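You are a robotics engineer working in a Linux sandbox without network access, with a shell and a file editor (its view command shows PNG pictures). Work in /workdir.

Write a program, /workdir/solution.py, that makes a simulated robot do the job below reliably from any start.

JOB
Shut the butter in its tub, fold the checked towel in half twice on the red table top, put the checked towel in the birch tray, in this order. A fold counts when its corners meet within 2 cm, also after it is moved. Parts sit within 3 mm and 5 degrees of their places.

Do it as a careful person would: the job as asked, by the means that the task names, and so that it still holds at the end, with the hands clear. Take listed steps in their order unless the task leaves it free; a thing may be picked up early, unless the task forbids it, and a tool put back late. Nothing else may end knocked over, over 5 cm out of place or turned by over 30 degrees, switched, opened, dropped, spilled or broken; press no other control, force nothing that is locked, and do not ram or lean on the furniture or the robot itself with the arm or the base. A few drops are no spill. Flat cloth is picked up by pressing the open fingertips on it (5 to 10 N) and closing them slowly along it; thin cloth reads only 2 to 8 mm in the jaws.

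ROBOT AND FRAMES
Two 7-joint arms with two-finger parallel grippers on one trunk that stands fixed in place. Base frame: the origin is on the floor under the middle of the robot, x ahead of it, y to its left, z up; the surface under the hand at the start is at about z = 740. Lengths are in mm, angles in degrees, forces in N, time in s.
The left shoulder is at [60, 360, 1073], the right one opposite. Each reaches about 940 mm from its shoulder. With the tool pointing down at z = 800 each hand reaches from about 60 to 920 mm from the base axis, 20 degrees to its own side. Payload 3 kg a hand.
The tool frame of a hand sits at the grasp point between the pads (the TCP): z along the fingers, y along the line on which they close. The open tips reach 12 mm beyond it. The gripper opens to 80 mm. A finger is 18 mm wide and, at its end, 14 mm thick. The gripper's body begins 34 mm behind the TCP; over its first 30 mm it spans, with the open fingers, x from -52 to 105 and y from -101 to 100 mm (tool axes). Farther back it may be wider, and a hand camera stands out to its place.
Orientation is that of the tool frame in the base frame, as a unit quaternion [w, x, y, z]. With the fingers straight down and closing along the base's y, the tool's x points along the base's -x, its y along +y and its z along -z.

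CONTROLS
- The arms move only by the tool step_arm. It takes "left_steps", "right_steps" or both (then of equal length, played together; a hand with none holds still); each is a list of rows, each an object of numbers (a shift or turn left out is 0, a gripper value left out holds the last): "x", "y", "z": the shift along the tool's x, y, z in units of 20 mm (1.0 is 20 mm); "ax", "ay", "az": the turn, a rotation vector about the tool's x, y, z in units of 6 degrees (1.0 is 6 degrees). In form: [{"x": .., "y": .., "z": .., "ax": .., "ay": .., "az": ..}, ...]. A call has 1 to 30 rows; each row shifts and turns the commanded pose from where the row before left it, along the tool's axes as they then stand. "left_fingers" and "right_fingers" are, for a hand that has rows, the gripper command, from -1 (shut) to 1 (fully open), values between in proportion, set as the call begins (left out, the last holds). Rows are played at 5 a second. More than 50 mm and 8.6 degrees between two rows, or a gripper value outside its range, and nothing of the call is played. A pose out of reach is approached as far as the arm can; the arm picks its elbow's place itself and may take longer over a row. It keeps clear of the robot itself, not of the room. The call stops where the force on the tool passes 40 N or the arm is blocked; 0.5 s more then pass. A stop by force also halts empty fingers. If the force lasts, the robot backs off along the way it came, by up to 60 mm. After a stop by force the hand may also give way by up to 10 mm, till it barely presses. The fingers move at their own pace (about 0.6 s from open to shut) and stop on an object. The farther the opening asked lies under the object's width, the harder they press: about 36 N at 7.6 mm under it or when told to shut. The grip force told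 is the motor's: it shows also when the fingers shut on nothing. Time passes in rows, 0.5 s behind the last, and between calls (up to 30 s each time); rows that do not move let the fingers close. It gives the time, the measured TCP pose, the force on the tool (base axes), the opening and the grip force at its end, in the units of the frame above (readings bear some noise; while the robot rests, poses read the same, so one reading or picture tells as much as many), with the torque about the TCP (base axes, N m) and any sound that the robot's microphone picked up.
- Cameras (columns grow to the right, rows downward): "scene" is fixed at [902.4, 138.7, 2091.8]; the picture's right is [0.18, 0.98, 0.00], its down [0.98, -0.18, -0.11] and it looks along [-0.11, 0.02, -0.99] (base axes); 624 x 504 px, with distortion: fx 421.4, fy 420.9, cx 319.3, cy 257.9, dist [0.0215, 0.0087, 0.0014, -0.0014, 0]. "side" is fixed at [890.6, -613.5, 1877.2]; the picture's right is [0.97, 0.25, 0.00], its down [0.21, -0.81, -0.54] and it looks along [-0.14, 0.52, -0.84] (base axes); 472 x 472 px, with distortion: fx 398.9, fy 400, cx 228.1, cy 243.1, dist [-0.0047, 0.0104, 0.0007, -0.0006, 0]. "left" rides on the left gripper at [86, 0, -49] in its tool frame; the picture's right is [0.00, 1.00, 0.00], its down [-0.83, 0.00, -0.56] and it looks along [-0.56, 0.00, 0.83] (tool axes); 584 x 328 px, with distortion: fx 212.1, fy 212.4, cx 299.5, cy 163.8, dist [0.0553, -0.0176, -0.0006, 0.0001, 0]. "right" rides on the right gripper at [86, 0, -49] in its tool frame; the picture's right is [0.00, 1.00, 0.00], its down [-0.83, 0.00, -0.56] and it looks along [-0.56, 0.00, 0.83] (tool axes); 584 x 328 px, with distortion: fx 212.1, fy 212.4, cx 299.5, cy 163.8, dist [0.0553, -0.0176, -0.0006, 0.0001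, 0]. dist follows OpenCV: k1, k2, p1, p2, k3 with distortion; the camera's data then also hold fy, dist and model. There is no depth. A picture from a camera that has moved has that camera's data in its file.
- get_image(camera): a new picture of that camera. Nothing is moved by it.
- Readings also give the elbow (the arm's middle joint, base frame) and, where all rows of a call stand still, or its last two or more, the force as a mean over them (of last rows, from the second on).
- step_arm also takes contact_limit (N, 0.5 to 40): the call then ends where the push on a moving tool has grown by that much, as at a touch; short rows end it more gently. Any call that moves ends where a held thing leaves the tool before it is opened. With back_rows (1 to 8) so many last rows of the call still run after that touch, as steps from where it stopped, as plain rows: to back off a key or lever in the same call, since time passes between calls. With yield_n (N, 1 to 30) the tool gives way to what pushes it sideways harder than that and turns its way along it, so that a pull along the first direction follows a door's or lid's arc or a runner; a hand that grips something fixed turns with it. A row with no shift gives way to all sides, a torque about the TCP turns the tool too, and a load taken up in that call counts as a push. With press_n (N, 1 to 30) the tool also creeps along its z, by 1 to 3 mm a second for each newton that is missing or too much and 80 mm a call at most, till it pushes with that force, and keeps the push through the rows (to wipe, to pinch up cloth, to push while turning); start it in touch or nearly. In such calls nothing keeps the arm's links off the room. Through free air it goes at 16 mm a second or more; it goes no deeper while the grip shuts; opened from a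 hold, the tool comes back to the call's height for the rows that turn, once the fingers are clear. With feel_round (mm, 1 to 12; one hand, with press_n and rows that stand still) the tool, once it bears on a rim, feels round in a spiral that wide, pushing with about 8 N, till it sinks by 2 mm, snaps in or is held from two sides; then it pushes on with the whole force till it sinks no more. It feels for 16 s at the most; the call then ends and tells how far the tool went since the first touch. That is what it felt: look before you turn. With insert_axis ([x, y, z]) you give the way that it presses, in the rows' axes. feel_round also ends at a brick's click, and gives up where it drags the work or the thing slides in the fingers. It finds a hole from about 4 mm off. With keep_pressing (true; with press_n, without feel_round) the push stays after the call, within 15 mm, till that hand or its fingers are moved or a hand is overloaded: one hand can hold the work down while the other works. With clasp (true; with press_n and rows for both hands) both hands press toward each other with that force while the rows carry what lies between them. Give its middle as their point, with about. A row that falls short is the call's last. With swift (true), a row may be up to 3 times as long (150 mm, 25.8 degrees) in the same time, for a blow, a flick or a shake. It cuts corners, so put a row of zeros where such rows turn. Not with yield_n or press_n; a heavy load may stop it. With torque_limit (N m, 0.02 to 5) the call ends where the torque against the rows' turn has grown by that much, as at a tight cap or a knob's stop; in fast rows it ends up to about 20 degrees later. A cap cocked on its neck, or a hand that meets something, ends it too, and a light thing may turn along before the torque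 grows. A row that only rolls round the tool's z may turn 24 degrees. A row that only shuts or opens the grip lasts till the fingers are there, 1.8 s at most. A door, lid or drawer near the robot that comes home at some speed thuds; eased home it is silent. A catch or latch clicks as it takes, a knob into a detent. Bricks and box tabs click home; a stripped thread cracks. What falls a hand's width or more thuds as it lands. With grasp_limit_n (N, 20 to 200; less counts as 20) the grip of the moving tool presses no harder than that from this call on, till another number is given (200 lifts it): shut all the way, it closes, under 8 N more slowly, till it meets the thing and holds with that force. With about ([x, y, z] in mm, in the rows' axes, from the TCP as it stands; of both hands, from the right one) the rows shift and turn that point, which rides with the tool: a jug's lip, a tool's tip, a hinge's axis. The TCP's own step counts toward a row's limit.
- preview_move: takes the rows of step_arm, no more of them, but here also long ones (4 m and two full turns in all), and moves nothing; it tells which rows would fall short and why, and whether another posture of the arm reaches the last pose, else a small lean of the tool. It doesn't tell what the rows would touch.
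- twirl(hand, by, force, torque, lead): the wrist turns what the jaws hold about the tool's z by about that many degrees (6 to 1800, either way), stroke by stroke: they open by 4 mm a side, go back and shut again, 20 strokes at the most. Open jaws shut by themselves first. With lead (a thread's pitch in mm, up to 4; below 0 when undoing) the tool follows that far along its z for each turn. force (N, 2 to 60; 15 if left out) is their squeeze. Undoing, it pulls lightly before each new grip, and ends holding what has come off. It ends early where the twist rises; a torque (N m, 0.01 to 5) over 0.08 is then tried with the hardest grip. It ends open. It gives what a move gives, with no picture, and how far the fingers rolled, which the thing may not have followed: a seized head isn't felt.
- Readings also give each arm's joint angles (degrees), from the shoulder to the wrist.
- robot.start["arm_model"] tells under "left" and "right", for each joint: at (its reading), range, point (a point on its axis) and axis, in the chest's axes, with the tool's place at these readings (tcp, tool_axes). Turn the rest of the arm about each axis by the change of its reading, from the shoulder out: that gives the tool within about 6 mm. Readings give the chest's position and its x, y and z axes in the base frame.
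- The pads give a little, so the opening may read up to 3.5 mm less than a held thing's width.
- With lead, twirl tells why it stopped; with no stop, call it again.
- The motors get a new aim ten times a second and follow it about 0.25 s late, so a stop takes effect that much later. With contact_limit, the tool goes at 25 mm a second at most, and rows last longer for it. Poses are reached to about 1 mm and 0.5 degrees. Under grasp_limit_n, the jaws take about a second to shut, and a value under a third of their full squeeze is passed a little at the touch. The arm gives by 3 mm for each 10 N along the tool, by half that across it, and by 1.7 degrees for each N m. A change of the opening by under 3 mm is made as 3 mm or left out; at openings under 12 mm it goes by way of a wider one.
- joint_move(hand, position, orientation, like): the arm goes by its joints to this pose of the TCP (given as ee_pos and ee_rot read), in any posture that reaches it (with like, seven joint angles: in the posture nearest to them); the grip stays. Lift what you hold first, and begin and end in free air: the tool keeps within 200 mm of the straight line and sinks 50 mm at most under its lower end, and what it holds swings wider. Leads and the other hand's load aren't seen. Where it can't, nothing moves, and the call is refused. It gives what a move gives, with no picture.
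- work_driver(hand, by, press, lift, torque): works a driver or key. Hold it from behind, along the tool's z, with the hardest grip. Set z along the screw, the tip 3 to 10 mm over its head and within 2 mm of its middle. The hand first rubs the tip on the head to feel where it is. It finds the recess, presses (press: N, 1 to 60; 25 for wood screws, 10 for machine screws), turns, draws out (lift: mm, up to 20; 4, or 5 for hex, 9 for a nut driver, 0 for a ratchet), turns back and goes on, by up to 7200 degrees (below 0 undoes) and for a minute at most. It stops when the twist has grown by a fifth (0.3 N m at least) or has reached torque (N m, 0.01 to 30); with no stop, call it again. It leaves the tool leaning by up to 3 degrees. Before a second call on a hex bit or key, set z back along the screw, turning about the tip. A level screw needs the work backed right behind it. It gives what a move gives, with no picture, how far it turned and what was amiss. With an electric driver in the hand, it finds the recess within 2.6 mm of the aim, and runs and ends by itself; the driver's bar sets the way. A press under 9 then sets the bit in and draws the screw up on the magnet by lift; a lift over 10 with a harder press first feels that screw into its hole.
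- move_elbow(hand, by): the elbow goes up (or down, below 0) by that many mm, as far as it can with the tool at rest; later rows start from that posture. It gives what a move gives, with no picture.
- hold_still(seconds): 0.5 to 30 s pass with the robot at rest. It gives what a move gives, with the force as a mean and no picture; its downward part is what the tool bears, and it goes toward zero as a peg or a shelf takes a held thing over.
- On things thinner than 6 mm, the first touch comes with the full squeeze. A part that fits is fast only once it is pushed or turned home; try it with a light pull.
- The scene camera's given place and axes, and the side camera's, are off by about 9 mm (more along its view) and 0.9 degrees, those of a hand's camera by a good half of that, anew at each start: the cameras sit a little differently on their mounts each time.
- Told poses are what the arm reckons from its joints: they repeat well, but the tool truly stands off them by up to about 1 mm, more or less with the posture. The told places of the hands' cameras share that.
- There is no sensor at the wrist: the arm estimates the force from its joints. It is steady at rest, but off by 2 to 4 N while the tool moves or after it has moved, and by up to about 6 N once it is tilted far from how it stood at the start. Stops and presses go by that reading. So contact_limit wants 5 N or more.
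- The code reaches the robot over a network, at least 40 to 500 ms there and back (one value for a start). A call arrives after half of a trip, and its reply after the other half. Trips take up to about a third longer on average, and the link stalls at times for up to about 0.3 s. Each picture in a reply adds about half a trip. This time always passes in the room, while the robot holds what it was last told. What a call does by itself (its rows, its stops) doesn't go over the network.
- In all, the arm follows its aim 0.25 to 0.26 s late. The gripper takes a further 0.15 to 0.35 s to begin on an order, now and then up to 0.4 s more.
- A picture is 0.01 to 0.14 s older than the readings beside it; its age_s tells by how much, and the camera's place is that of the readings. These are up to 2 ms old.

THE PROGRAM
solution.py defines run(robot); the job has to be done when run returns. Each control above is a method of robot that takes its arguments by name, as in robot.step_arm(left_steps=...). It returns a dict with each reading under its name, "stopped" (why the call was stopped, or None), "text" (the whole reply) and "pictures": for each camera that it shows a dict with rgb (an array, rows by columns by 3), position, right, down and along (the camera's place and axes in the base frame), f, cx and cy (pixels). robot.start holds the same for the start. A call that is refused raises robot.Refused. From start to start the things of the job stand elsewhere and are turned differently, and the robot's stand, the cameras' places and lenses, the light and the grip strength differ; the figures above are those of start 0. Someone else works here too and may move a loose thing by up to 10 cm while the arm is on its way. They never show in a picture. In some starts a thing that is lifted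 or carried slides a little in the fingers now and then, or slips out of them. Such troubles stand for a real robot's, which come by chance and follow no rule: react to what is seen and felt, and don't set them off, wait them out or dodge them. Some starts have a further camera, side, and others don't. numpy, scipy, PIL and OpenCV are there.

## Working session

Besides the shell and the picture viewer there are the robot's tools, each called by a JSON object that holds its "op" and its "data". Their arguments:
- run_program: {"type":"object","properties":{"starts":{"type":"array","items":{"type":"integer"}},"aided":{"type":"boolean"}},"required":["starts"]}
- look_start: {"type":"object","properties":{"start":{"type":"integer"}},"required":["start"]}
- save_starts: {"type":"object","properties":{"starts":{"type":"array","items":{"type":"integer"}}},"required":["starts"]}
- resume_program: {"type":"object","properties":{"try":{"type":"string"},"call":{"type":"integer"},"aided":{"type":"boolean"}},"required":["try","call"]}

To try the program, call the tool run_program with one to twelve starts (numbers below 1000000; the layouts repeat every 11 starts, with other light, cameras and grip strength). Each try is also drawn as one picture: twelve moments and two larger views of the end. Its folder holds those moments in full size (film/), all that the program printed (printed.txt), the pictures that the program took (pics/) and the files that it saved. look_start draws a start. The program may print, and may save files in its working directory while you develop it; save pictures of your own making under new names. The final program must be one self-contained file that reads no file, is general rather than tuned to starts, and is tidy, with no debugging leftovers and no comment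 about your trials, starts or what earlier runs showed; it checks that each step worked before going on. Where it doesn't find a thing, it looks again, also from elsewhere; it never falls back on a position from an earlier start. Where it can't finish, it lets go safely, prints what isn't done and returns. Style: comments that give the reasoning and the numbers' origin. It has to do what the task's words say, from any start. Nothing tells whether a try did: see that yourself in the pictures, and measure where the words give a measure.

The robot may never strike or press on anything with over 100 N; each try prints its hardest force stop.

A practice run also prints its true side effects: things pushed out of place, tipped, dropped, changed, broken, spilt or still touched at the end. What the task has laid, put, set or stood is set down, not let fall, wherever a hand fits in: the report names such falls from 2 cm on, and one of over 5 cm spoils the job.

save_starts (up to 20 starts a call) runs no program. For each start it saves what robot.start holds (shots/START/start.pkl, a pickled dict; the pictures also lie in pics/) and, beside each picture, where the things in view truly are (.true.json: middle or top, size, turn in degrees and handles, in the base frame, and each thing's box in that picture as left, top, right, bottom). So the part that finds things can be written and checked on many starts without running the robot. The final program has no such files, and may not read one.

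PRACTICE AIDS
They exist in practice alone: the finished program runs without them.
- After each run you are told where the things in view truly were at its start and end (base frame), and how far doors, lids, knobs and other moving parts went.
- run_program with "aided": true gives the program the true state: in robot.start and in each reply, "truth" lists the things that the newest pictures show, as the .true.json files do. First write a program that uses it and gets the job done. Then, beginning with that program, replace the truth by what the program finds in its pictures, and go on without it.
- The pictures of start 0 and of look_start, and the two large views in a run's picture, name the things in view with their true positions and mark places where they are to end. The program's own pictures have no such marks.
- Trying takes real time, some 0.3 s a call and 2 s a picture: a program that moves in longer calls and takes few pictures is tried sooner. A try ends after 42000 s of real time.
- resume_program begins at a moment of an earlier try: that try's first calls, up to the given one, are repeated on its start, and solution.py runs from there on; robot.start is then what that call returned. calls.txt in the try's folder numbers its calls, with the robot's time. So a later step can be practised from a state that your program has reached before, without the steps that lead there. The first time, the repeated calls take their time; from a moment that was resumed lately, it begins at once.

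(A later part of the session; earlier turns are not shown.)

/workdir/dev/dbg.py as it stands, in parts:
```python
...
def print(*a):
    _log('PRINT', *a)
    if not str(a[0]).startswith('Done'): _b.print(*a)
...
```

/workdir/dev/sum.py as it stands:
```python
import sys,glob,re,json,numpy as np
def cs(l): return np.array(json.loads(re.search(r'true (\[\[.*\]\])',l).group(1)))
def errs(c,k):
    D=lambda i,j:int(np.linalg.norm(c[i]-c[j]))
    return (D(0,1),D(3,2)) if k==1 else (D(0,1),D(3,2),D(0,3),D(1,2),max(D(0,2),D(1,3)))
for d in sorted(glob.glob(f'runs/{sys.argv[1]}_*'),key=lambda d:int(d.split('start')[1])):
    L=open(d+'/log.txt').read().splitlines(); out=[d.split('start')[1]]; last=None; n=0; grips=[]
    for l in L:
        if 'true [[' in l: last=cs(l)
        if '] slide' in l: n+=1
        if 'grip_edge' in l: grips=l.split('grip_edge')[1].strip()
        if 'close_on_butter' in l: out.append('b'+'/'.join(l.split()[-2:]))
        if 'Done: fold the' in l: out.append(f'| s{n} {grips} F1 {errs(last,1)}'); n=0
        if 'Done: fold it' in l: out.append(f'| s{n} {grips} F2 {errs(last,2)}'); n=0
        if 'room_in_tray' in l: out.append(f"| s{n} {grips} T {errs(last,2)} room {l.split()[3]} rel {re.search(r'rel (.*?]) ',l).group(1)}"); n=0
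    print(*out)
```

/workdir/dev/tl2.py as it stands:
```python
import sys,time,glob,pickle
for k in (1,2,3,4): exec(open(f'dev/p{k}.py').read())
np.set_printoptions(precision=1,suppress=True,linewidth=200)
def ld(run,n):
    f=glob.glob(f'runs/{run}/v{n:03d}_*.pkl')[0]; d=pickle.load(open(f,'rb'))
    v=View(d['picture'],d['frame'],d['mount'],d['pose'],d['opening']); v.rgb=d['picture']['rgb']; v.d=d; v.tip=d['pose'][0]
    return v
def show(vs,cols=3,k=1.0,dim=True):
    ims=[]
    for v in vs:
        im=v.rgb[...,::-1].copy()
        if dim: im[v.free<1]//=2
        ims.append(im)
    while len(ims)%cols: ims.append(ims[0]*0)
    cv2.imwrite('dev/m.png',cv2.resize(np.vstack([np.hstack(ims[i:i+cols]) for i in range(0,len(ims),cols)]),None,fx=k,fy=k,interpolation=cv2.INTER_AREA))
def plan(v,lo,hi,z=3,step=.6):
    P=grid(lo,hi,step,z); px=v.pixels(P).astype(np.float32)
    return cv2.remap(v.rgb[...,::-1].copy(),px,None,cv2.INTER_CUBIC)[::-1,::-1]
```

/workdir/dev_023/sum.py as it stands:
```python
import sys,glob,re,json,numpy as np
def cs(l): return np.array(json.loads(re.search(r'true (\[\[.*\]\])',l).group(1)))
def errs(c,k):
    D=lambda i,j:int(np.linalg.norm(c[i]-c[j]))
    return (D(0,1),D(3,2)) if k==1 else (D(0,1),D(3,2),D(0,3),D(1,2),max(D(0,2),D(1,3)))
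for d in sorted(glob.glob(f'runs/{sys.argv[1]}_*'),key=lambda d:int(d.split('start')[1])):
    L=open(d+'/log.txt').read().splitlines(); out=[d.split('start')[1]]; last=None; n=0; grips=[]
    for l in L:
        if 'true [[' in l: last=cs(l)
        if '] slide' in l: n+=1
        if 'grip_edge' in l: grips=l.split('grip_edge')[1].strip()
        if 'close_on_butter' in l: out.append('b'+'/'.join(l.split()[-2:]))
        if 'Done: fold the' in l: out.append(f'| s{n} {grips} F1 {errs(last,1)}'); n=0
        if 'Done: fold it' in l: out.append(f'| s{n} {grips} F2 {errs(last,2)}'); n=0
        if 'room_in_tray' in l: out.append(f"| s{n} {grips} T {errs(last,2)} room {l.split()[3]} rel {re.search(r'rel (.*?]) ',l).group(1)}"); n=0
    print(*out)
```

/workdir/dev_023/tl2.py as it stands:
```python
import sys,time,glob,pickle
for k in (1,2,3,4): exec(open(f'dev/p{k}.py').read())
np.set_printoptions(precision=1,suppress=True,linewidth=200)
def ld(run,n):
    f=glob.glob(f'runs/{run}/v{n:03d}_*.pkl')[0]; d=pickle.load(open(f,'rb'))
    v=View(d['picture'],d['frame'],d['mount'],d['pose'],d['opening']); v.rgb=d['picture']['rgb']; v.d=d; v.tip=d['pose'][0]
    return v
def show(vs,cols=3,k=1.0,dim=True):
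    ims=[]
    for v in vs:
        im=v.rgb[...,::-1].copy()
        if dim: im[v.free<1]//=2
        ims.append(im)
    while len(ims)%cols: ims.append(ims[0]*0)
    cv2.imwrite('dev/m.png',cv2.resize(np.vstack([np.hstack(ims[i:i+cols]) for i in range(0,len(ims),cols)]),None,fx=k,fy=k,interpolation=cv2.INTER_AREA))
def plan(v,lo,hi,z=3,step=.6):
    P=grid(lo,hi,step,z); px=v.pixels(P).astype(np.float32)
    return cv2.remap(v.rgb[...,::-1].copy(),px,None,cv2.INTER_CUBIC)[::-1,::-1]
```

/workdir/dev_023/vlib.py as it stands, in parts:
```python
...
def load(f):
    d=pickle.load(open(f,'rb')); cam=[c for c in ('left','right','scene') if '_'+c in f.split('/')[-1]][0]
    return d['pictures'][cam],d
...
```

View /workdir/dev/m.png

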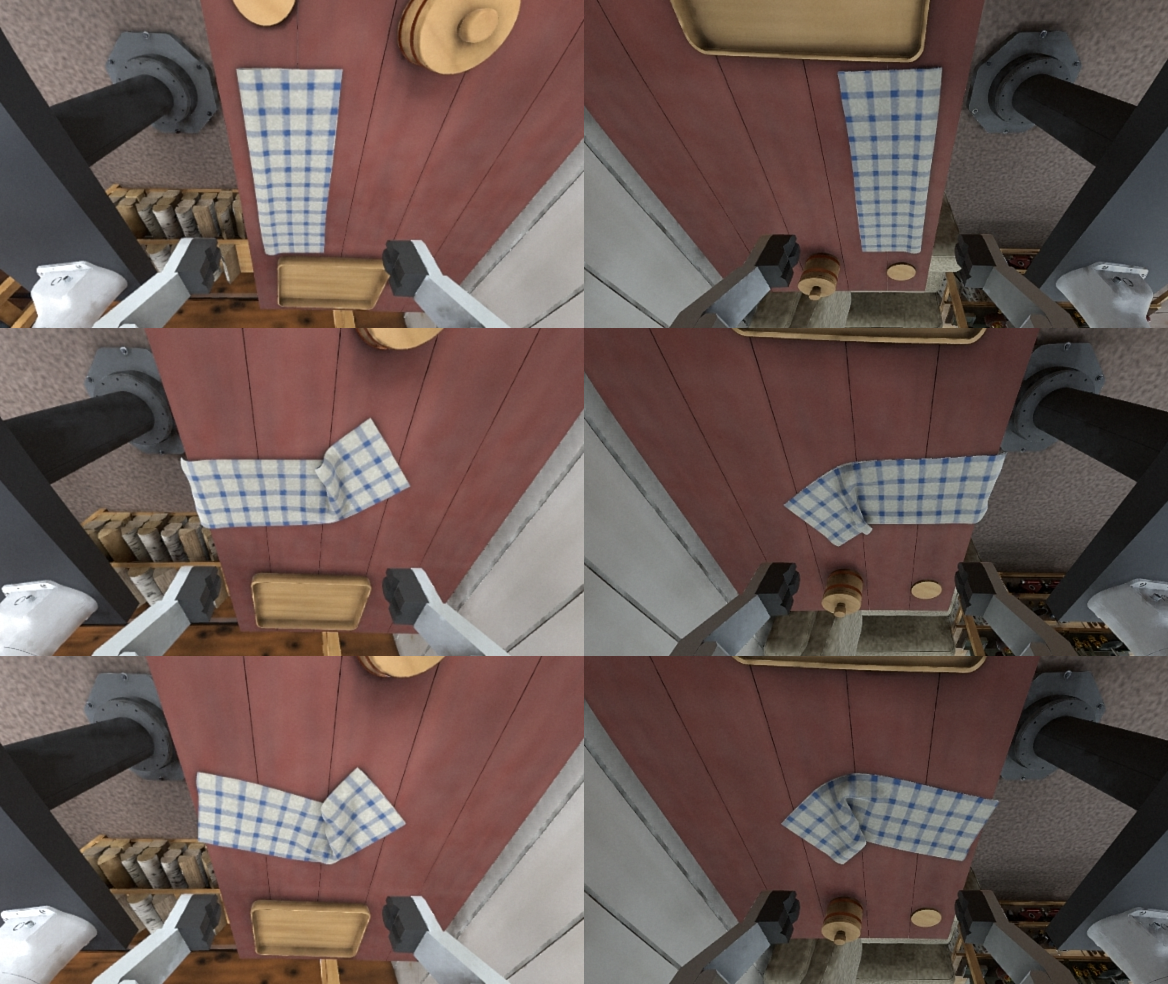

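```bash
cd /workdir; for s in 22 51 52; do echo == $s; grep -n "Setback: the fingers missed\|Setback: a move" -B22 runs/027_start$s/log.txt | grep -v JOINT | cut -c1-250 | grep -v "292\.\|291\." | sed 's/array//g; s/d01,32.*//' | head -40; done
```

```text
== 22
74-[216 286s]   tr fold2 [(([-76.5,  58. ,  -4.4]), 75.6), (([-76.5, -56.7,  -4. ]), 75.6)] true [[425, 71, 3], [424, 71, 1], [-22, 77, -13], [-25, 78, -9]] 
75-[217 288s]   tr fold2 [(([-5.4, 59. , -4.7]), 75.6), (([ -4.6, -57.6,  -3.2]), 75.6)] true [[425, 71, 3], [424, 71, 1], [-22, 77, -13], [-25, 78, -9]] 
76-[218 289s]   tr fold2 [(([-8.9, 58.4,  6.1]), 55.7), (([ -8.2, -56.4,   5.7]), 55.7)] true [[425, 71, 3], [424, 71, 1], [-22, 77, -13], [-25, 78, -9]] 
77-[219 290s]   tr fold2 [(([-11.3,  57.6,   6.2]), 39.8), (([-10.4, -56.9,   5.5]), 39.8)] true [[425, 71, 3], [424, 71, 1], [-23, 77, -8], [-25, 77, -7]] 
78-[220 291s]   tr fold2 [(([-15.7,  58.1,   6.6]), 23.8), (([-15. , -56.2,   6.5]), 23.8)] true [[425, 71, 3], [424, 71, 1], [-28, 77, -1], [-29, 77, 1]] 
79-[221 292s]   tr fold2 [(([-18.4,  58. ,   7. ]), 2.8), (([-18.8, -57. ,   6.2]), 10.9)] true [[425, 71, 3], [424, 71, 1], [-28, 77, 10], [-29, 78, 11]] 
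80-[222 293s]   tr fold2 [(([-18.4,  58. ,   7. ]), 2.8), (([-18.8, -57.1,   6.2]), 10.9)] true [[425, 71, 3], [424, 71, 1], [-28, 77, 10], [-29, 78, 11]] 
81-[223 296s]   tr fold2 [(([-18.4,  58. ,   7.1]), 75.6), (([-18.8, -57.1,   6.1]), 75.6)] true [[425, 71, 3], [424, 71, 1], [-25, 76, -14], [-27, 79, -11]] 
82-[224 298s]   tr fold2 [(([-77.5,  59. ,  61.7]), 75.6), (([-76.7, -57.2,  62.1]), 75.6)] true [[425, 71, 3], [424, 71, 1], [-25, 76, -14], [-27, 79, -11]] 
83-[225 299s]   tr fold2 [(([-77.3,  59.1, 113.7]), 75.6), (([-77. , -56.7, 113.7]), 75.6)] true [[425, 71, 3], [424, 71, 1], [-25, 76, -14], [-27, 79, -11]] 
85-[228 302s] measure [197.   -1.5] 89.1 [157.6 452.4] 0.7
86-[228 302s] find_towel [197.   -1.5] 89.1 [157.6 452.4] stray 0.7 true [[425, 71, 3], [424, 71, 1], [-25, 76, -14], [-27, 79, -11]] 
87-[228 302s] slide [197.   -1.5] 89.1 [157.6 452.4] by [40.4  0. ] 0
89-[230 305s]   tr fold2 [(([ 111.6, -319.9,  290.9]), 79.5)] true [[425, 71, 3], [424, 71, 1], [-25, 76, -14], [-27, 79, -11]] 
90-[231 308s]   tr fold2 [(([196.1,  -1.5,  32.1]), 79.8)] true [[425, 71, 3], [424, 71, 1], [-25, 76, -14], [-27, 79, -11]] 
91-[232 309s]   tr fold2 [(([197.4,   0.1,  14.3]), 79.8)] true [[425, 71, 3], [424, 71, 1], [-25, 76, -15], [-27, 79, -12]] 
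92-[233 310s]   tr fold2 [(([198. ,  -0.2,  14.1]), 79.8)] true [[425, 71, 3], [424, 71, 1], [-25, 76, -14], [-27, 79, -10]] 
93-[233 310s] press 9 [(([198. ,  -1.2,   2.1]), 9.6)]
94-[234 312s]   tr fold2 [(([236.8,  -1.3,  14. ]), 79.8)] true [[460, 73, 3], [459, 72, 1], [7, 74, 1], [7, 75, 3]] 
95-[235 313s]   tr fold2 [(([236.9,   0.2, 116.6]), 79.8)] true [[460, 73, 3], [459, 72, 1], [7, 74, 1], [7, 75, 3]] 
96:[235 313s] PRINT Setback: the fingers missed the towel's edge.
97-[240 318s] measure [234.3  -3.1] 89.6 [158.  452.4] 0.7
98-[240 318s] find_towel [234.3  -3.1] 89.6 [158.  452.4] stray 0.7 true [[460, 73, 3], [459, 72, 1], [7, 74, 1], [7, 75, 3]] 
99-[240 318s] slide [234.3  -3.1] 89.6 [159.3 452.4] by [-38.1   3.1] 0.4
100-[245 326s] press 9 [(([234.4,  -3.1,   2.5]), 8.4)]
101-[251 333s] measure [201.7   0.4] 89.7 [157.7 452.4] 0.9
102-[251 333s] find_towel [201.7   0.4] 89.7 [157.7 452.4] stray 0.9 true [[427, 77, 3], [426, 76, 1], [-22, 76, -12], [-24, 77, -9]] 
103-[251 333s] slide [201.7   0.4] 89.7 [159.3 452.4] by [-5.5 -0.4] 0.3
104-[256 342s] press 9 [(([202.2,   1. ,   2.6]), 8.6)]
105-[262 348s] measure [198.5   0.1] 89.8 [157.7 452.4] 0.9
106-[262 348s] find_towel [198.5   0.1] 89.8 [157.7 452.4] stray 0.9 true [[423, 77, 3], [422, 77, 1], [-23, 77, -16], [-25, 78, -13]] 
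109-[263 352s]   tr fold2 [(([-62.6, 172. ,  83.5]), 75.6), (([ -62. , -171.5,   83.5]), 75.6)] true [[423, 77, 3], [422, 77, 1], [-23, 77, -16], [-25, 78, -13]] 
110-[264 353s]   tr fold2 [(([-76.2,  58. ,  -4.8]), 75.6), (([-75.6, -57.5,  -4.1]), 75.6)] true [[423, 77, 3], [422, 77, 1], [-23, 77, -16], [-25, 78, -13]] 
111-[265 355s]   tr fold2 [(([-5.5, 58.2, -4. ]), 75.6), (([ -4.7, -56.8,  -4.2]), 75.6)] true [[423, 77, 3], [422, 77, 1], [-23, 77, -16], [-25, 78, -13]] 
112-[266 356s]   tr fold2 [(([-8.1, 57.5,  5.6]), 55.7), (([ -7.4, -57.7,   2.8]), 57.1)] true [[423, 77, 3], [422, 77, 1], [-23, 77, -16], [-25, 78, -13]] 
113-[267 357s] STOP stopped in row 2 (right hand): the force on the to [('left', [499.3, 61.0, 746.8], [1.9, 1.8, -0.6]), ('right', [501.9, -54.7, 743.1], [-4.8, 1.7, 1.6])]
114-[267 357s]   tr fold2 [(([-11.7,  58.4,   6.4]), 39.8), (([ -9.1, -57.3,   2.7]), 55.2)] true [[423, 77, 3], [422, 77, 1], [-27, 76, -6], [-30, 78, -1]] 
115:[267 357s] PRINT Setback: a move was stopped: stopped in row 2 (right hand): the force on the tool passed its limit at 60 N (the readings are from after the stop); the commanded pose is now the measured one.
== 51
66-[163 237s]   tr fold2 [(([-76.4,  54.4,  -4.1]), 75.7), (([-76. , -60.5,  -4.5]), 76.0)] true [[426, 72, 4], [424, 78, 1], [-21, 77, -17], [-22, 76, -14]] 
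67-[164 238s]   tr fold2 [(([-5.8, 55.8, -4. ]), 75.7), (([ -4.7, -59.8,  -3.5]), 76.0)] true [[426, 72, 4], [424, 78, 1], [-21, 77, -17], [-22, 76, -14]] 
68-[165 240s]   tr fold2 [(([-8. , 54.4,  5.6]), 55.8), (([ -7.7, -60. ,   6. ]), 55.8)] true [[426, 72, 4], [424, 78, 1], [-21, 77, -17], [-22, 76, -13]] 
69-[166 242s]   tr fold2 [(([-11.3,  55.3,   6.8]), 39.8), (([-10.5, -59.8,   6.7]), 39.8)] true [[426, 72, 4], [424, 78, 1], [-24, 76, -9], [-25, 74, -8]] 
70-[167 243s]   tr fold2 [(([-15.6,  55.4,   5.9]), 23.8), (([-15.2, -60.4,   5.6]), 23.8)] true [[426, 72, 4], [424, 78, 1], [-29, 76, -2], [-29, 74, 0]] 
71-[168 244s]   tr fold2 [(([-19. ,  54. ,   7.2]), 2.7), (([-19.6, -59.8,   5.9]), 10.1)] true [[426, 72, 4], [424, 78, 1], [-30, 74, 10], [-30, 73, 11]] 
72-[169 246s]   tr fold2 [(([-19. ,  54. ,   7.2]), 2.7), (([-19.5, -59.8,   6. ]), 10.1)] true [[426, 72, 4], [424, 78, 1], [-30, 74, 10], [-30, 73, 11]] 
73-[170 248s]   tr fold2 [(([-19.3,  54.6,   6.2]), 76.0), (([-19.5, -59.8,   6. ]), 75.7)] true [[426, 72, 4], [424, 78, 1], [-24, 75, -20], [-24, 74, -17]] 
74-[171 250s]   tr fold2 [(([-78.1,  55. ,  62.4]), 76.0), (([-76.5, -60.2,  62.9]), 75.7)] true [[426, 72, 4], [424, 78, 1], [-24, 75, -20], [-24, 74, -17]] 
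75-[172 251s]   tr fold2 [(([-77.1,  54.9, 113.6]), 76.0), (([-76. , -59.8, 113.1]), 75.7)] true [[426, 72, 4], [424, 78, 1], [-24, 75, -20], [-24, 74, -17]] 
76-[173 255s]   tr fold2 [(([193. , 149.3, 293.5]), 80.0), (([ 194.2, -148.6,  293.3]), 79.6)] true [[426, 72, 4], [424, 78, 1], [-24, 75, -20], [-24, 74, -17]] 
77-[175 255s] measure [194.3  -0.5] 90.1 [159.4 456.3] 1.1
78-[175 255s] find_towel [194.3  -0.5] 90.1 [159.4 456.3] stray 1.1 true [[426, 72, 4], [424, 78, 1], [-24, 75, -20], [-24, 74, -17]] 
79-[175 255s] slide [194.3  -0.5] 90.1 [159.4 456.3] by [43.9  0. ] 0
82-[178 262s]   tr fold2 [(([194.4,   1.2,  31.1]), 80.0)] true [[426, 72, 4], [424, 78, 1], [-24, 75, -20], [-24, 74, -17]] 
83-[179 263s]   tr fold2 [(([194.6,   0.6,  14.4]), 80.0)] true [[426, 72, 4], [424, 78, 1], [-22, 75, -22], [-23, 74, -19]] 
84-[180 264s]   tr fold2 [(([195.2,   0.1,  14.1]), 80.0)] true [[426, 72, 4], [424, 78, 1], [-24, 75, -20], [-24, 74, -17]] 
85-[180 264s] press 9 [(([195.2,  -0.7,   2.1]), 9.5)]
86-[181 266s]   tr fold2 [(([238.5,   0.7,  13.9]), 80.0)] true [[465, 76, 4], [463, 81, 1], [10, 74, 1], [11, 74, 3]] 
87-[182 268s]   tr fold2 [(([237.6,   0.9, 117.8]), 80.0)] true [[465, 76, 4], [463, 81, 1], [10, 74, 1], [11, 74, 3]] 
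88:[182 268s] PRINT Setback: the fingers missed the towel's edge.
== 52
63-[162 210s]   tr fold2 [(([-76. ,  55.3,  -4. ]), 75.8), (([-75.2, -60.2,  -4.8]), 75.5)] true [[425, 78, 3], [422, 78, 1], [-21, 77, -17], [-24, 75, -16]] 
64-[163 212s]   tr fold2 [(([-5.2, 56.8, -4.1]), 75.8), (([ -5.6, -58.7,  -3.8]), 75.5)] true [[425, 78, 3], [422, 78, 1], [-21, 77, -17], [-24, 75, -16]] 
65-[164 213s]   tr fold2 [(([-8.3, 55.3,  6.6]), 55.8), (([ -7.6, -58.9,   6.3]), 55.5)] true [[425, 78, 3], [422, 78, 1], [-22, 77, -17], [-24, 75, -16]] 
66-[165 214s]   tr fold2 [(([-11.9,  56. ,   5.7]), 39.8), (([-10.8, -59.1,   5.9]), 39.5)] true [[425, 78, 3], [422, 78, 1], [-21, 77, -11], [-25, 75, -11]] 
67-[166 216s]   tr fold2 [(([-15.7,  56. ,   5.7]), 23.8), (([-14.8, -59.3,   6.1]), 23.5)] true [[425, 78, 3], [422, 78, 1], [-28, 76, -3], [-31, 74, -2]] 
68-[167 217s]   tr fold2 [(([-18.2,  56. ,   7.4]), 2.8), (([-20.2, -59. ,   6. ]), 13.0)] true [[424, 78, 3], [422, 78, 1], [-30, 76, 10], [-32, 75, 12]] 
69-[168 218s]   tr fold2 [(([-18.2,  56. ,   7.4]), 2.8), (([-20.1, -59. ,   6. ]), 13.0)] true [[424, 78, 3], [422, 78, 1], [-30, 76, 10], [-32, 75, 12]] 
70-[169 220s]   tr fold2 [(([-18.9,  55.4,   6.2]), 76.0), (([-20.2, -58.9,   6.1]), 76.0)] true [[424, 78, 3], [422, 78, 1], [-24, 76, -19], [-26, 76, -18]] 
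71-[170 222s]   tr fold2 [(([-76.6,  56.4,  63. ]), 76.0), (([-75.9, -59.6,  63. ]), 76.0)] true [[424, 78, 3], [422, 78, 1], [-24, 76, -19], [-26, 76, -19]] 
72-[171 223s]   tr fold2 [(([-76.7,  55.9, 113.8]), 76.0), (([-76.3, -59.9, 112.8]), 76.0)] true [[424, 78, 3], [422, 78, 1], [-24, 76, -19], [-26, 76, -19]] 
74-[174 226s] measure [194.7  -0.4] 89.9 [159.6 456.2] 0.7
75-[174 226s] find_towel [194.7  -0.4] 89.9 [159.6 456.2] stray 0.7 true [[424, 78, 3], [422, 78, 1], [-24, 76, -19], [-26, 76, -19]] 
76-[174 226s] slide [194.7  -0.4] 89.9 [159.6 456.2] by [43.6  0. ] 0
79-[177 232s]   tr fold2 [(([195. ,   0.3,  31.3]), 80.0)] true [[424, 78, 3], [422, 78, 1], [-24, 76, -19], [-26, 76, -19]] 
80-[178 233s]   tr fold2 [(([194.5,   0.7,  14.8]), 80.0)] true [[424, 78, 3], [422, 78, 1], [-24, 76, -19], [-26, 76, -18]] 
81-[179 235s]   tr fold2 [(([194.7,   0.7,  14.6]), 80.0)] true [[424, 78, 3], [422, 78, 1], [-24, 76, -19], [-26, 76, -18]] 
82-[179 235s] press 9 [(([194.7,   0. ,   2.6]), 8.6)]
83-[180 236s]   tr fold2 [(([238.6,  -0.2,  14.4]), 80.0)] true [[464, 79, 3], [462, 79, 1], [11, 75, 1], [10, 75, 3]] 
84-[181 238s]   tr fold2 [(([238.4,   0.5, 116.5]), 80.0)] true [[464, 79, 3], [462, 79, 1], [11, 75, 1], [10, 75, 3]] 
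85:[181 238s] PRINT Setback: the fingers missed the towel's edge.
--
95-[199 262s]   tr fold2 [(([-75.9,  57.3,  -3.4]), 76.0), (([-75.1, -57.3,  -4.6]), 76.0)] true [[430, 81, 3], [427, 81, 1], [-20, 79, -12], [-22, 78, -11]] 
96-[200 264s]   tr fold2 [(([-5.9, 57.7, -3.8]), 76.0), (([ -4.9, -57.9,  -4.4]), 76.0)] true [[430, 81, 3], [427, 81, 1], [-20, 79, -12], [-22, 78, -11]] 
97-[201 265s]   tr fold2 [(([-8.1, 57.8,  5.3]), 56.0), (([ -7.9, -56.7,   6.3]), 56.0)] true [[430, 81, 3], [427, 81, 1], [-20, 79, -12], [-22, 78, -11]] 
98-[202 266s]   tr fold2 [(([-11.5,  57.9,   6.7]), 40.0), (([-11. , -57.3,   6. ]), 40.0)] true [[430, 81, 3], [427, 81, 1], [-22, 78, -9], [-24, 78, -8]] 
99-[203 268s]   tr fold2 [(([-15.4,  57.7,   5.8]), 24.0), (([-15. , -57.5,   6. ]), 24.0)] true [[430, 81, 3], [427, 81, 1], [-24, 78, -3], [-27, 77, -2]] 
100-[204 269s]   tr fold2 [(([-19.8,  57.9,   6.3]), 2.8), (([-19.4, -57. ,   5.8]), 12.0)] true [[430, 81, 3], [427, 81, 1], [-25, 78, 7], [-27, 77, 9]] 
101-[205 270s]   tr fold2 [(([-19.8,  57.9,   6.3]), 2.8), (([-19.4, -57.1,   5.8]), 12.0)] true [[430, 81, 3], [427, 81, 1], [-25, 78, 7], [-27, 77, 9]] 
102-[206 273s]   tr fold2 [(([-19.8,  57.9,   6.3]), 76.5), (([-19.4, -57. ,   5.8]), 76.0)] true [[430, 81, 3], [427, 81, 1], [-22, 78, -13], [-24, 78, -11]] 
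103-[207 274s]   tr fold2 [(([-76.4,  57.5,  62.7]), 76.5), (([-76.4, -57.4,  63.4]), 76.0)] true [[430, 81, 3], [427, 81, 1], [-22, 78, -13], [-24, 78, -11]] 
104-[208 275s]   tr fold2 [(([-76.7,  58.1, 113.3]), 76.5), (([-76.4, -57.2, 113.2]), 76.0)] true [[430, 81, 3], [427, 81, 1], [-22, 78, -13], [-24, 78, -11]] 
106-[211 279s] measure [201.7   1.6] 90.0 [159.8 456.2] 0.7
107-[211 279s] find_towel [201.7   1.6] 90.0 [159.8 456.2] stray 0.7 true [[430, 81, 3], [427, 81, 1], [-22, 78, -13], [-24, 78, -11]] 
108-[211 279s] slide [201.7   1.6] 90.0 [159.8 456.2] by [36.5  0. ] 0
110-[213 282s]   tr fold2 [(([ 111.5, -319.9,  293. ]), 80.0)] true [[430, 81, 3], [427, 81, 1], [-22, 78, -13], [-24, 78, -11]] 
111-[214 285s]   tr fold2 [(([202.3,   3.2,  31.3]), 80.0)] true [[430, 81, 3], [427, 81, 1], [-22, 78, -13], [-24, 78, -11]] 
112-[215 286s]   tr fold2 [(([201.7,   2.2,  14.6]), 80.0)] true [[430, 81, 3], [427, 81, 1], [-21, 78, -12], [-23, 78, -10]] 
113-[216 287s]   tr fold2 [(([201.8,   2.2,  14.4]), 80.0)] true [[430, 81, 3], [427, 81, 1], [-21, 78, -12], [-23, 78, -10]] 
114-[216 287s] press 9 [(([201.8,   1.6,   2.4]), 8.0)]
115-[217 288s]   tr fold2 [(([238.4,   1.7,  14.6]), 80.0)] true [[463, 80, 3], [461, 80, 1], [10, 77, 1], [9, 77, 3]] 
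```

```bash
cd /workdir; grep -h "force on the to" runs/027_start*/printed.txt | cut -c1-200 | head; for s in 48 56 50 22; do echo == $s; grep -n "STOP" runs/027_start$s/log.txt | cut -c1-200; grep -n -i "stop" runs/027_start$s/calls.txt | cut -c1-200 | head; done; sed -n 186,192p runs/027_start50/calls.txt | cut -c1-300
```

```text
Setback: a move was stopped: stopped in row 2 (right hand): the force on the tool passed its limit at 60 N (the readings are from after the stop); the commanded pose is now the measured one.
Setback: a move was stopped: stopped in row 3 (right hand): the force on the tool passed its limit at 50 N (the readings are from after the stop); the commanded pose is now the measured one.
Setback: a move was stopped: stopped in row 3 (right hand): the force on the tool passed its limit at 45 N (the readings are from after the stop) (hand on the other arm); the commanded pose is now the
== 48
1:[8 14s] STOP stopped in row 14 (left hand): the force on the to [('left', [580.6, 264.6, 752.4], [1.2, -0.7, -0.5])]
19:[92 136s] STOP stopped in row 2 (left hand): the force on the too [('left', [853.1, 336.4, 825.7], [1.3, -0.8, -3.2])]
== 56
1:[8 12s] STOP stopped in row 14 (right hand): the force on the t [('right', [585.5, -449.7, 752.8], [0.5, -0.3, 0.1])]
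19:[103 139s] STOP stopped in row 2 (left hand): the force on the too [('left', [858.6, 335.6, 826.5], [0.9, -0.3, 1.4])]
== 50
1:[8 12s] STOP stopped in row 16 (left hand): the force on the to [('left', [569.0, 24.5, 752.3], [0.5, 0.2, -0.6])]
15:[71 93s] STOP stopped in row 3 (left hand): the force on the too [('left', [589.7, 326.9, 783.2], [-1.6, -0.3, 1.1])]
34:[160 212s] STOP stopped in row 2 (left hand): the force on the too [('left', [814.5, 288.4, 826.4], [-1.3, 0.0, 2.8])]
49:[190 252s] STOP stopped in row 3 (right hand): the force on the to [('left', [571.6, 148.0, 754.4], [-1.3, 0.5, 1.0]), ('right', [577.7, -157.2, 754.2], [-3.2, -2.2, 1.1])]
== 22
1:[8 13s] STOP stopped in row 15 (right hand): the force on the t [('right', [584.7, -285.0, 752.5], [-0.5, -0.2, 1.7])]
29:[144 185s] STOP stopped in row 5 (left hand): the held thing left  [('left', [797.3, 363.9, 847.8], [0.2, -0.4, -0.5])]
113:[267 357s] STOP stopped in row 2 (right hand): the force on the to [('left', [499.3, 61.0, 746.8], [1.9, 1.8, -0.6]), ('right', [501.9, -54.7, 743.1], [-4.8, 1.7, 1.6])]
186 247.4 s step_arm
187 247.6 s get_image
188 247.8 s get_image
189 250.6 s step_arm
190 251.8 s step_arm
191 254.7 s step_arm
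192 255.7 s step_arm
```

```bash
cd /workdir; python3 dev/sum.py 027; python3 dev/sum.py 023; grep -h "survey" runs/027_*/log.txt | cut -c1-90; python3 - <<'E'
import pickle,glob
d=pickle.load(open(glob.glob('runs/027_start22/v025*')[0],'rb'))
print([t for t in d['truth'] if 'table' in t['name']])
print([t for t in d['truth'] if 'towel' in t['name']])
E
```

```text
21 b43.0/1.8 | s2 [2.1, 1.8] F1 (8, 3) | s1 [2.8, 2.8] F2 (5, 2, 3, 8, 6)
22 b42.3/3.9 b42.0/3.8 | s2 [2.0, 2.0] F1 (2, 2) | s4 [2.8, 3.4] F2 (2, 3, 15, 17, 17) | s2 [4.5] T (3, 5, 10, 11, 10) room 14.6 rel [5.4 7.2]
30 b43.2/1.6 | s2 [2.0, 2.0] F1 (3, 3) | s1 [3.1, 3.1] F2 (2, 2, 3, 5, 5) | s2 [4.8] T (3, 5, 3, 9, 6) room 21.2 rel [-1.3  2.3]
48 b42.1/3.8 | s2 [2.0, 2.0] F1 (4, 3) | s1 [2.9, 2.9] F2 (3, 2, 4, 7, 6) | s2 [4.3] T (5, 4, 3, 8, 5) room 22.4 rel [-3.3  0.3]
49 b43.5/1.5 | s2 [2.0, 1.9] F1 (3, 3) | s1 [2.9, 2.9] F2 (2, 3, 3, 6, 5) | s2 [4.6] T (2, 4, 1, 7, 5) room 18.9 rel [-1.   5.7]
50 b41.9/4.8 b42.1/4.9 | s3 [2.1, 1.8] F1 (3, 2)
51 b43.3/2.0 | s2 [2.0, 2.0] F1 (6, 2) | s3 [2.7, 2.3] F2 (5, 1, 4, 3, 5) | s2 [4.3] T (6, 3, 7, 11, 10) room 23.9 rel [-1.8  1.8]
52 b42.0/3.7 | s2 [2.0, 2.0] F1 (3, 3) | s5 [2.5, 2.5] F2 (3, 5, 2, 5, 6) | s2 [4.5] T (3, 5, 6, 14, 12) room 20.1 rel [-5.1  1.9]
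53 b42.1/3.3 | s2 [2.1, 1.8] F1 (4, 3) | s1 [2.8, 3.0] F2 (4, 3, 1, 5, 5) | s2 [4.6] T (2, 5, 1, 8, 6) room 22.0 rel [2.7 4.5]
56 b40.3/3.5 | s2 [2.0, 2.0] F1 (3, 3) | s1 [2.9, 2.9] F2 (2, 2, 3, 6, 5) | s2 [4.6] T (2, 3, 5, 8, 8) room 24.5 rel [1.2 0.6]
57 b42.3/4.0 | s2 [1.9, 1.9] F1 (4, 5) | s1 [2.7, 2.7] F2 (3, 4, 6, 7, 8) | s2 [4.6] T (3, 4, 10, 16, 14) room 17.5 rel [-7.5  1.7]
58 b42.4/4.3 | s2 [2.0, 2.0] F1 (6, 2) | s1 [2.8, 2.8] F2 (3, 2, 3, 4, 5)
1 b42.2/3.4 | s2 [2.0, 2.0] F1 (7, 6) | s2 [10.9, 2.0] F2 (6, 11, 2, 16, 13) | s2 [5.0] T (6, 12, 4, 20, 15) room 17.9 rel [5.6 7.5]
2 b42.0/5.0 | s2 [1.8, 1.8] F1 (9, 5) | s1 [2.8, 2.8] F2 (7, 7, 5, 13, 12) | s2 [4.5] T (8, 7, 8, 19, 15) room 9.6 rel [-1.5 11.3]
3 b42.1/4.2 | s2 [2.0, 1.8] F1 (11, 3) | s1 [2.7, 2.9] F2 (8, 2, 2, 8, 7) | s2 [4.3] T (10, 4, 5, 8, 8) room 16.8 rel [0.4 8.9]
4 b42.2/3.6 b42.4/4.0 | s2 [1.8, 1.8] F1 (12, 3) | s1 [2.8, 2.8] F2 (9, 3, 7, 8, 10) | s2 [4.8] T (11, 3, 10, 16, 14) room 17.6 rel [1.7 6.9]
21 b43.0/1.6 | s2 [2.1, 1.8] F1 (14, 7) | s1 [3.1, 1.8] F2 (12, 75, 9, 72, 76) | s2 [3.8] T (15, 292, 47, 329, 324) room -46.8 rel [29.7 35. ] | s5 [3.8] T (9, 209, 49, 242, 240) room -67.2 rel [-67.5  43. ] | s0 [3.8] T (9, 209, 49, 242, 240) room -67.1 rel [-67.5  42.9] | s0 [3.8] T (9, 209, 49, 242, 240) room -67.6 rel [-67.4  43.1]
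22 b42.0/4.0 | s2 [2.0, 2.0] F1 (8, 6) | s2 [11.5, 9.8] F2 (7, 12, 3, 11, 12)
24 b40.2/16.2 b42.7/3.3 | s2 [1.8, 2.1] F1 (10, 3) | s2 [2.8, 2.8] F2 (5, 7, 9, 10, 14) | s2 [4.9] T (7, 4, 12, 21, 19) room 15.8 rel [-2.6  8.6]
30 b43.2/1.7 | s2 [2.0, 2.0] F1 (10, 2) | s1 [3.4, 2.0] F2 (8, 64, 3, 62, 65) | s2 [4.8] T (9, 7, 3, 17, 11) room 12.2 rel [2.2 9.4]
34 b42.2/3.8 | s2 [2.0, 2.0] F1 (13, 4) | s2 [2.6, 3.3] F2 (10, 2, 5, 10, 10) | s2 [5.0] T (13, 4, 6, 15, 12) room 15.7 rel [ 6.7 10.2]
40 b42.5/3.7 | s2 [1.8, 1.8] F1 (14, 3) | s1 [2.9, 3.2] F2 (12, 2, 6, 7, 7) | s2 [4.7] T (15, 4, 8, 11, 12) room 17.3 rel [2.3 8.5]
[25 32s] survey [509.8  -1.8 741.1] -0.2 [309.6 -52. ] 0.0 [ 619.2 1010. ] {'left': array(
[25 33s] survey [511.    2.6 740.4] 0.29 [308.7 -58.2] 0.0 [ 617.4 1005.3] {'left': array(
[25 32s] survey [509.8   2.2 739.7] 0.25 [309.4 -57.9] 0.0 [ 618.7 1008.8] {'left': array(
[25 37s] survey [510.5  -0.1 740.4] -0.01 [308.3 -55. ] 0.0 [ 616.5 1008.8] {'left': array
[25 35s] survey [510.    1.1 740.5] 0.13 [308.7 -56.9] 0.0 [ 617.5 1008.3] {'left': array(
[25 33s] survey [510.6   1.9 740.2] 0.21 [309.1 -57.9] 0.0 [ 618.1 1011.3] {'left': array(
[25 36s] survey [508.7   2.1 740.1] 0.24 [308.6 -59. ] 0.0 [ 617.1 1012. ] {'left': array(
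[25 32s] survey [508.9   1.8 740. ] 0.2 [308.2 -59.1] 0.0 [ 616.3 1009.3] {'left': array([
[25 38s] survey [510.1   0.3 740.2] 0.03 [308.5 -58.7] 0.0 [ 616.9 1015. ] {'left': array(
[25 33s] survey [510.9   3.2 740.7] 0.36 [308.9 -60.2] 0.0 [ 617.9 1009. ] {'left': array(
[25 42s] survey [509.4   2.7 740.6] 0.3 [308.7 -58.4] 0.0 [ 617.4 1008.9] {'left': array([
[25 42s] survey [509.   -1.  740.4] -0.11 [308.7 -53.1] 0.0 [ 617.5 1009.5] {'left': array
[{'name': 'red table top', 'top': [820.0, -55.0, 740.0], 'size': [1000.0, 610.0], 'yaw': -90.0}]
[{'name': 'checked towel', 'centre': [780.0, -5.0, 742.0], 'corners': [[933.0, 224.0, 741.0], [625.0, 224.0, 741.0], [631.0, -233.0, 741.0], [929.0, -232.0, 741.0]], 'top_z': 758.0, 'own_corners': [[631.0, -233.0, 741.0], [929.0, -232.0, 741.0], [933.0, 224.0, 741.0], [625.0, 224.0, 741.0]], 'lies_open': 0.98}]
```

```bash
cd /workdir; sed -n 115,145p runs/027_start22/log.txt | grep -v JOINT | sed 's/array//g; s/d01,32.*//' | cut -c1-220; echo; grep -n "grip_edge" -A12 runs/027_start30/log.txt | sed -n 14,27p | sed 's/array//g; s/d01,32.*//' | cut -c1-220; cat > dev/t1.py <<'E'
exec(open('dev/tl2.py').read())
import os
fs=sorted(glob.glob('runs/027_start22/v2[789]*.pkl')); print(fs)
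vs=[ld('027_start22',int(os.path.basename(f)[1:4])) for f in fs[:6]]
show(vs,cols=2,k=1.0,dim=False)
E
python3 dev/t1.py
```

```text
[267 357s] PRINT Setback: a move was stopped: stopped in row 2 (right hand): the force on the tool passed its limit at 60 N (the readings are from after the stop); the commanded pose is now the measured one.
[272 364s] measure [198.3  -0.1] 90.0 [157.5 452.4] 0.9
[272 364s] find_towel [198.3  -0.1] 90.0 [157.5 452.4] stray 0.9 true [[423, 77, 3], [422, 77, 1], [-26, 76, -17], [-27, 77, -15]] 
[273 368s]   tr fold2 [(([-62.6, 171.3,  82.1]), 75.6), (([ -60.7, -174.8,   82.3]), 75.9)] true [[423, 77, 3], [422, 77, 1], [-26, 76, -17], [-27, 77, -15]] 
[274 370s]   tr fold2 [(([-76.3,  56.1,  -4.9]), 75.6), (([-75.9, -58.4,  -3.3]), 75.9)] true [[423, 77, 3], [422, 77, 1], [-26, 76, -17], [-27, 77, -15]] 
[275 372s]   tr fold2 [(([-4.9, 56.7, -3.1]), 75.6), (([ -5.1, -58.2,  -4.1]), 75.9)] true [[423, 77, 3], [422, 77, 1], [-26, 76, -17], [-27, 77, -15]] 
[276 373s]   tr fold2 [(([-8.6, 56.9,  5.6]), 55.7), (([ -8.1, -58.9,   5.9]), 56.3)] true [[423, 77, 3], [422, 77, 1], [-27, 77, -13], [-28, 77, -12]] 
[277 374s]   tr fold2 [(([-11.3,  56.2,   5.7]), 39.8), (([-10.8, -57.1,   6.1]), 40.3)] true [[423, 77, 3], [422, 77, 1], [-29, 76, -11], [-30, 76, -10]] 
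[278 375s]   tr fold2 [(([-15.6,  56.9,   6.6]), 23.8), (([-14.9, -58.9,   6. ]), 24.1)] true [[423, 77, 3], [422, 77, 1], [-32, 75, -2], [-33, 75, 0]] 
[279 376s]   tr fold2 [(([-19.4,  56.5,   5.8]), 2.8), (([-18.9, -58.7,   6.6]), 3.4)] true [[419, 76, 3], [418, 75, 1], [-37, 67, 10], [-38, 71, 13]] 
[280 378s]   tr fold2 [(([-19.5,  56.5,   5.7]), 2.8), (([-19. , -58.7,   6.5]), 3.4)] true [[419, 76, 3], [418, 75, 1], [-37, 67, 10], [-38, 71, 13]] 
[280 378s] grip_edge [2.8, 3.4]
[281 382s]   tr fold2 [(([ 31.8,  57.2, 219.7]), 2.8), (([ 32.7, -57.9, 219.2]), 3.4)] true [[252, 78, 3], [252, 78, 1], [31, 67, 239], [32, 71, 238]] 
[283 382s] measure [185.2  -0.4] 1.3 [135.7 156.4] 0.5
[283 382s] far_side [254.2   1. ] 1.9 true [[252, 78, 3], [252, 78, 1], [31, 67, 239], [32, 71, 238]] 
[284 387s]   tr fold2 [(([235.8,  60.2,  26.1]), 2.8), (([238. , -55.6,  26.5]), 3.4)] true [[255, 81, 3], [254, 80, 1], [238, 69, 46], [238, 73, 44]] 
[285 388s]   tr fold2 [(([235.7,  60. ,  26.4]), 69.7), (([238.1, -55.6,  26.5]), 69.7)] true [[255, 81, 3], [254, 80, 1], [267, 72, 18], [268, 75, 16]] 
[286 390s]   tr fold2 [(([214.3,  59.1, 141.2]), 69.7), (([216.3, -55.4, 141.7]), 69.7)] true [[255, 81, 3], [254, 80, 1], [270, 73, 3], [270, 76, 1]] 
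[290 393s] measure [155.5  -1.6] 91.5 [157.3 230.1] 1.0
[290 393s] find_towel [155.5  -1.6] 91.5 [157.3 230.1] stray 1.0 true [[255, 81, 3], [254, 80, 1], [270, 73, 3], [270, 76, 1]] 
[290 393s] PRINT Done: fold it again.
[293 398s] tray None 
[294 398s] tray [ 289.7 -399.7] -3.4 [304.  236.9] err [3.8 3.4]
[298 402s] measure [155.5  -2. ] 91.3 [157.3 230.6] 1.0
[298 402s] find_towel [155.5  -2. ] 91.3 [157.3 230.6] stray 1.0 true [[255, 81, 3], [254, 80, 1], [270, 73, 3], [270, 76, 1]] 
[298 402s] slide [155.5  -2. ] 91.3 [159.3 226.2] by [  4.5 -18. ] 148.7
[303 411s] press 9 [(([155.6,  -2.6,   3.6]), 9.6)]
[309 421s] measure [159.3 -17.9] 238.8 [156.9 228.9] 1.6
[309 421s] find_towel [159.3 -17.9] 238.8 [156.9 228.9] stray 1.6 true [[32, -37, 3], [33, -37, 1], [24, -24, 4], [22, -26, 2]] 

--
70:[173 236s] grip_edge [3.1, 3.1]
71-[174 240s]   tr fold2 [(([ 31.5,  59.2, 220. ]), 3.1), (([ 33.2, -57.5, 219.7]), 2.7)] true [[260, 81, 2], [258, 82, 1], [32, 76, 230], [32, 78, 228]] 
72-[176 240s] measure [192.8   0.8] 1.9 [136.3 156.2] 0.6
73-[176 240s] far_side [263.2   3.6] 3.3 true [[260, 81, 2], [258, 82, 1], [31, 76, 230], [32, 78, 228]] 
74-[177 245s]   tr fold2 [(([243.3,  60.3,  28.6]), 3.1), (([249.1, -52.5,  27.7]), 2.7)] true [[275, 81, 2], [272, 82, 1], [244, 77, 38], [244, 78, 36]] 
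75-[178 248s]   tr fold2 [(([243.4,  60.3,  29.7]), 70.0), (([248.7, -53. ,  25.6]), 69.7)] true [[276, 82, 2], [274, 83, 1], [274, 79, 16], [275, 80, 14]] 
76-[179 250s]   tr fold2 [(([220.6,  62.7, 137.6]), 70.0), (([228.7, -52.2, 142.1]), 69.7)] true [[276, 82, 2], [274, 83, 1], [277, 80, 5], [278, 80, 3]] 
77-[183 253s] measure [166.4  -2.3] 93.0 [158.4 229.5] 1.0
78-[183 253s] find_towel [166.4  -2.3] 93.0 [158.4 229.5] stray 1.0 true [[276, 82, 2], [274, 83, 1], [277, 80, 5], [278, 80, 3]] 
79-[183 253s] PRINT Done: fold it again.
80-[186 257s] tray None 
81-[187 257s] tray [ 181.  -372.4] 3.1 [305. 237.] err [0.5 1.6]
82-[191 262s] measure [166.4  -2.4] 92.9 [157.6 229.6] 1.1
['runs/027_start22/v271_left.pkl', 'runs/027_start22/v272_right.pkl', 'runs/027_start22/v282_left.pkl', 'runs/027_start22/v283_right.pkl', 'runs/027_start22/v289_left.pkl', 'runs/027_start22/v290_right.pkl', 'runs/027_start22/v293_left.pkl', 'runs/027_start22/v294_right.pkl', 'runs/027_start22/v297_left.pkl', 'runs/027_start22/v298_right.pkl']
```

View /workdir/dev/m.png

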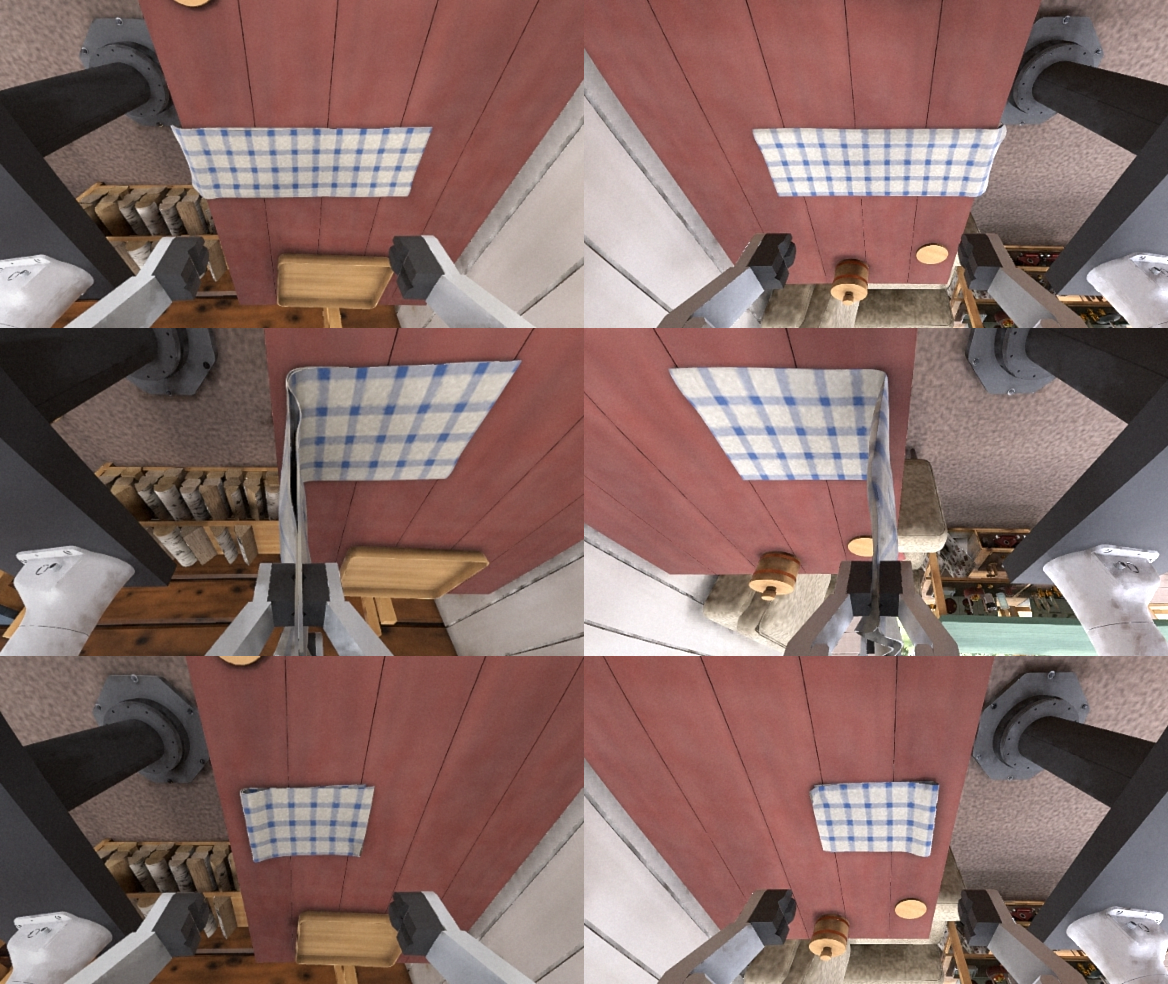

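```bash
cd /workdir; cat > dev/t2.py <<'E'
import sys,glob,re,json,numpy as np
np.set_printoptions(precision=0,suppress=True,linewidth=200)
def cs(l): return np.array(json.loads(re.search(r'true (\[\[.*\]\])',l).group(1)))
def hands(l): return np.array([[float(x) for x in m.split(',')] for m in re.findall(r'array\(\[(.*?)\]\)',l)])
rows={1:[],2:[]}
for d in sorted(glob.glob(f'runs/{sys.argv[1]}_*')):
    L=open(d+'/log.txt').read().splitlines()
    for i,l in enumerate(L):
        if '] far_side' in l:
            pre=[m for m in L[:i] if '  tr fold' in m][-1]; k=int(pre.split('tr fold')[1][0])
            post=[m for m in L[i:] if '  tr fold' in m][:3]
            c=cs(pre); lo=c[:,2]<20; far=float(re.search(r'far_side \[\s*([\d.]+)',l).group(1))
            bite=c[~lo,2].mean()-(hands(pre)[:,2].mean()-12)
            x=hands(post[0])[:,0].mean(); f0=c[lo,0].mean(); f1=cs(post[2])[lo,0].mean(); t=cs(post[2])[~lo,0].mean()
            rows[k].append(f"{d[-7:]} far meas {far:.0f} true {f0:.0f} bite {bite:.0f} assumed {far-x+1.7:.0f} drag {f1-f0:.0f} top-x {t-x:.0f} err {t-f1:.0f}")
for k in rows: print(k); print('\n'.join(rows[k]))
E
python3 dev/t2.py 027
```

```text
1
start21 far meas 192 true 192 bite 17 assumed 21 drag 7 top-x 25 err -1
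start22 far meas 191 true 192 bite 20 assumed 21 drag 7 top-x 27 err 0
start30 far meas 193 true 192 bite 19 assumed 21 drag 5 top-x 25 err 1
start48 far meas 192 true 192 bite 18 assumed 22 drag 6 top-x 25 err -1
start49 far meas 193 true 192 bite 17 assumed 20 drag 1 top-x 20 err 0
start50 far meas 194 true 194 bite 17 assumed 19 drag 1 top-x 18 err 0
start51 far meas 192 true 192 bite 16 assumed 21 drag 2 top-x 18 err -2
start52 far meas 190 true 191 bite 17 assumed 19 drag 0 top-x 18 err -1
start53 far meas 192 true 191 bite 17 assumed 20 drag 1 top-x 19 err 0
start56 far meas 190 true 190 bite 20 assumed 22 drag 8 top-x 30 err 2
start57 far meas 191 true 192 bite 15 assumed 21 drag 0 top-x 19 err -2
start58 far meas 192 true 192 bite 16 assumed 20 drag 2 top-x 18 err -1
2
start21 far meas 265 true 260 bite 22 assumed 20 drag 14 top-x 31 err 4
start22 far meas 254 true 252 bite 31 assumed 19 drag 2 top-x 33 err 16
start30 far meas 263 true 259 bite 21 assumed 19 drag 16 top-x 31 err 2
start48 far meas 263 true 256 bite 21 assumed 19 drag 14 top-x 29 err 4
start49 far meas 263 true 260 bite 19 assumed 19 drag 14 top-x 30 err 2
start51 far meas 263 true 258 bite 16 assumed 15 drag 11 top-x 18 err -2
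start52 far meas 267 true 264 bite 16 assumed 16 drag 7 top-x 16 err -2
start53 far meas 264 true 261 bite 23 assumed 22 drag 13 top-x 31 err 2
start56 far meas 264 true 262 bite 21 assumed 22 drag 12 top-x 32 err 2
start57 far meas 267 true 266 bite 18 assumed 25 drag 12 top-x 28 err -6
start58 far meas 266 true 261 bite 21 assumed 20 drag 16 top-x 29 err -0
```

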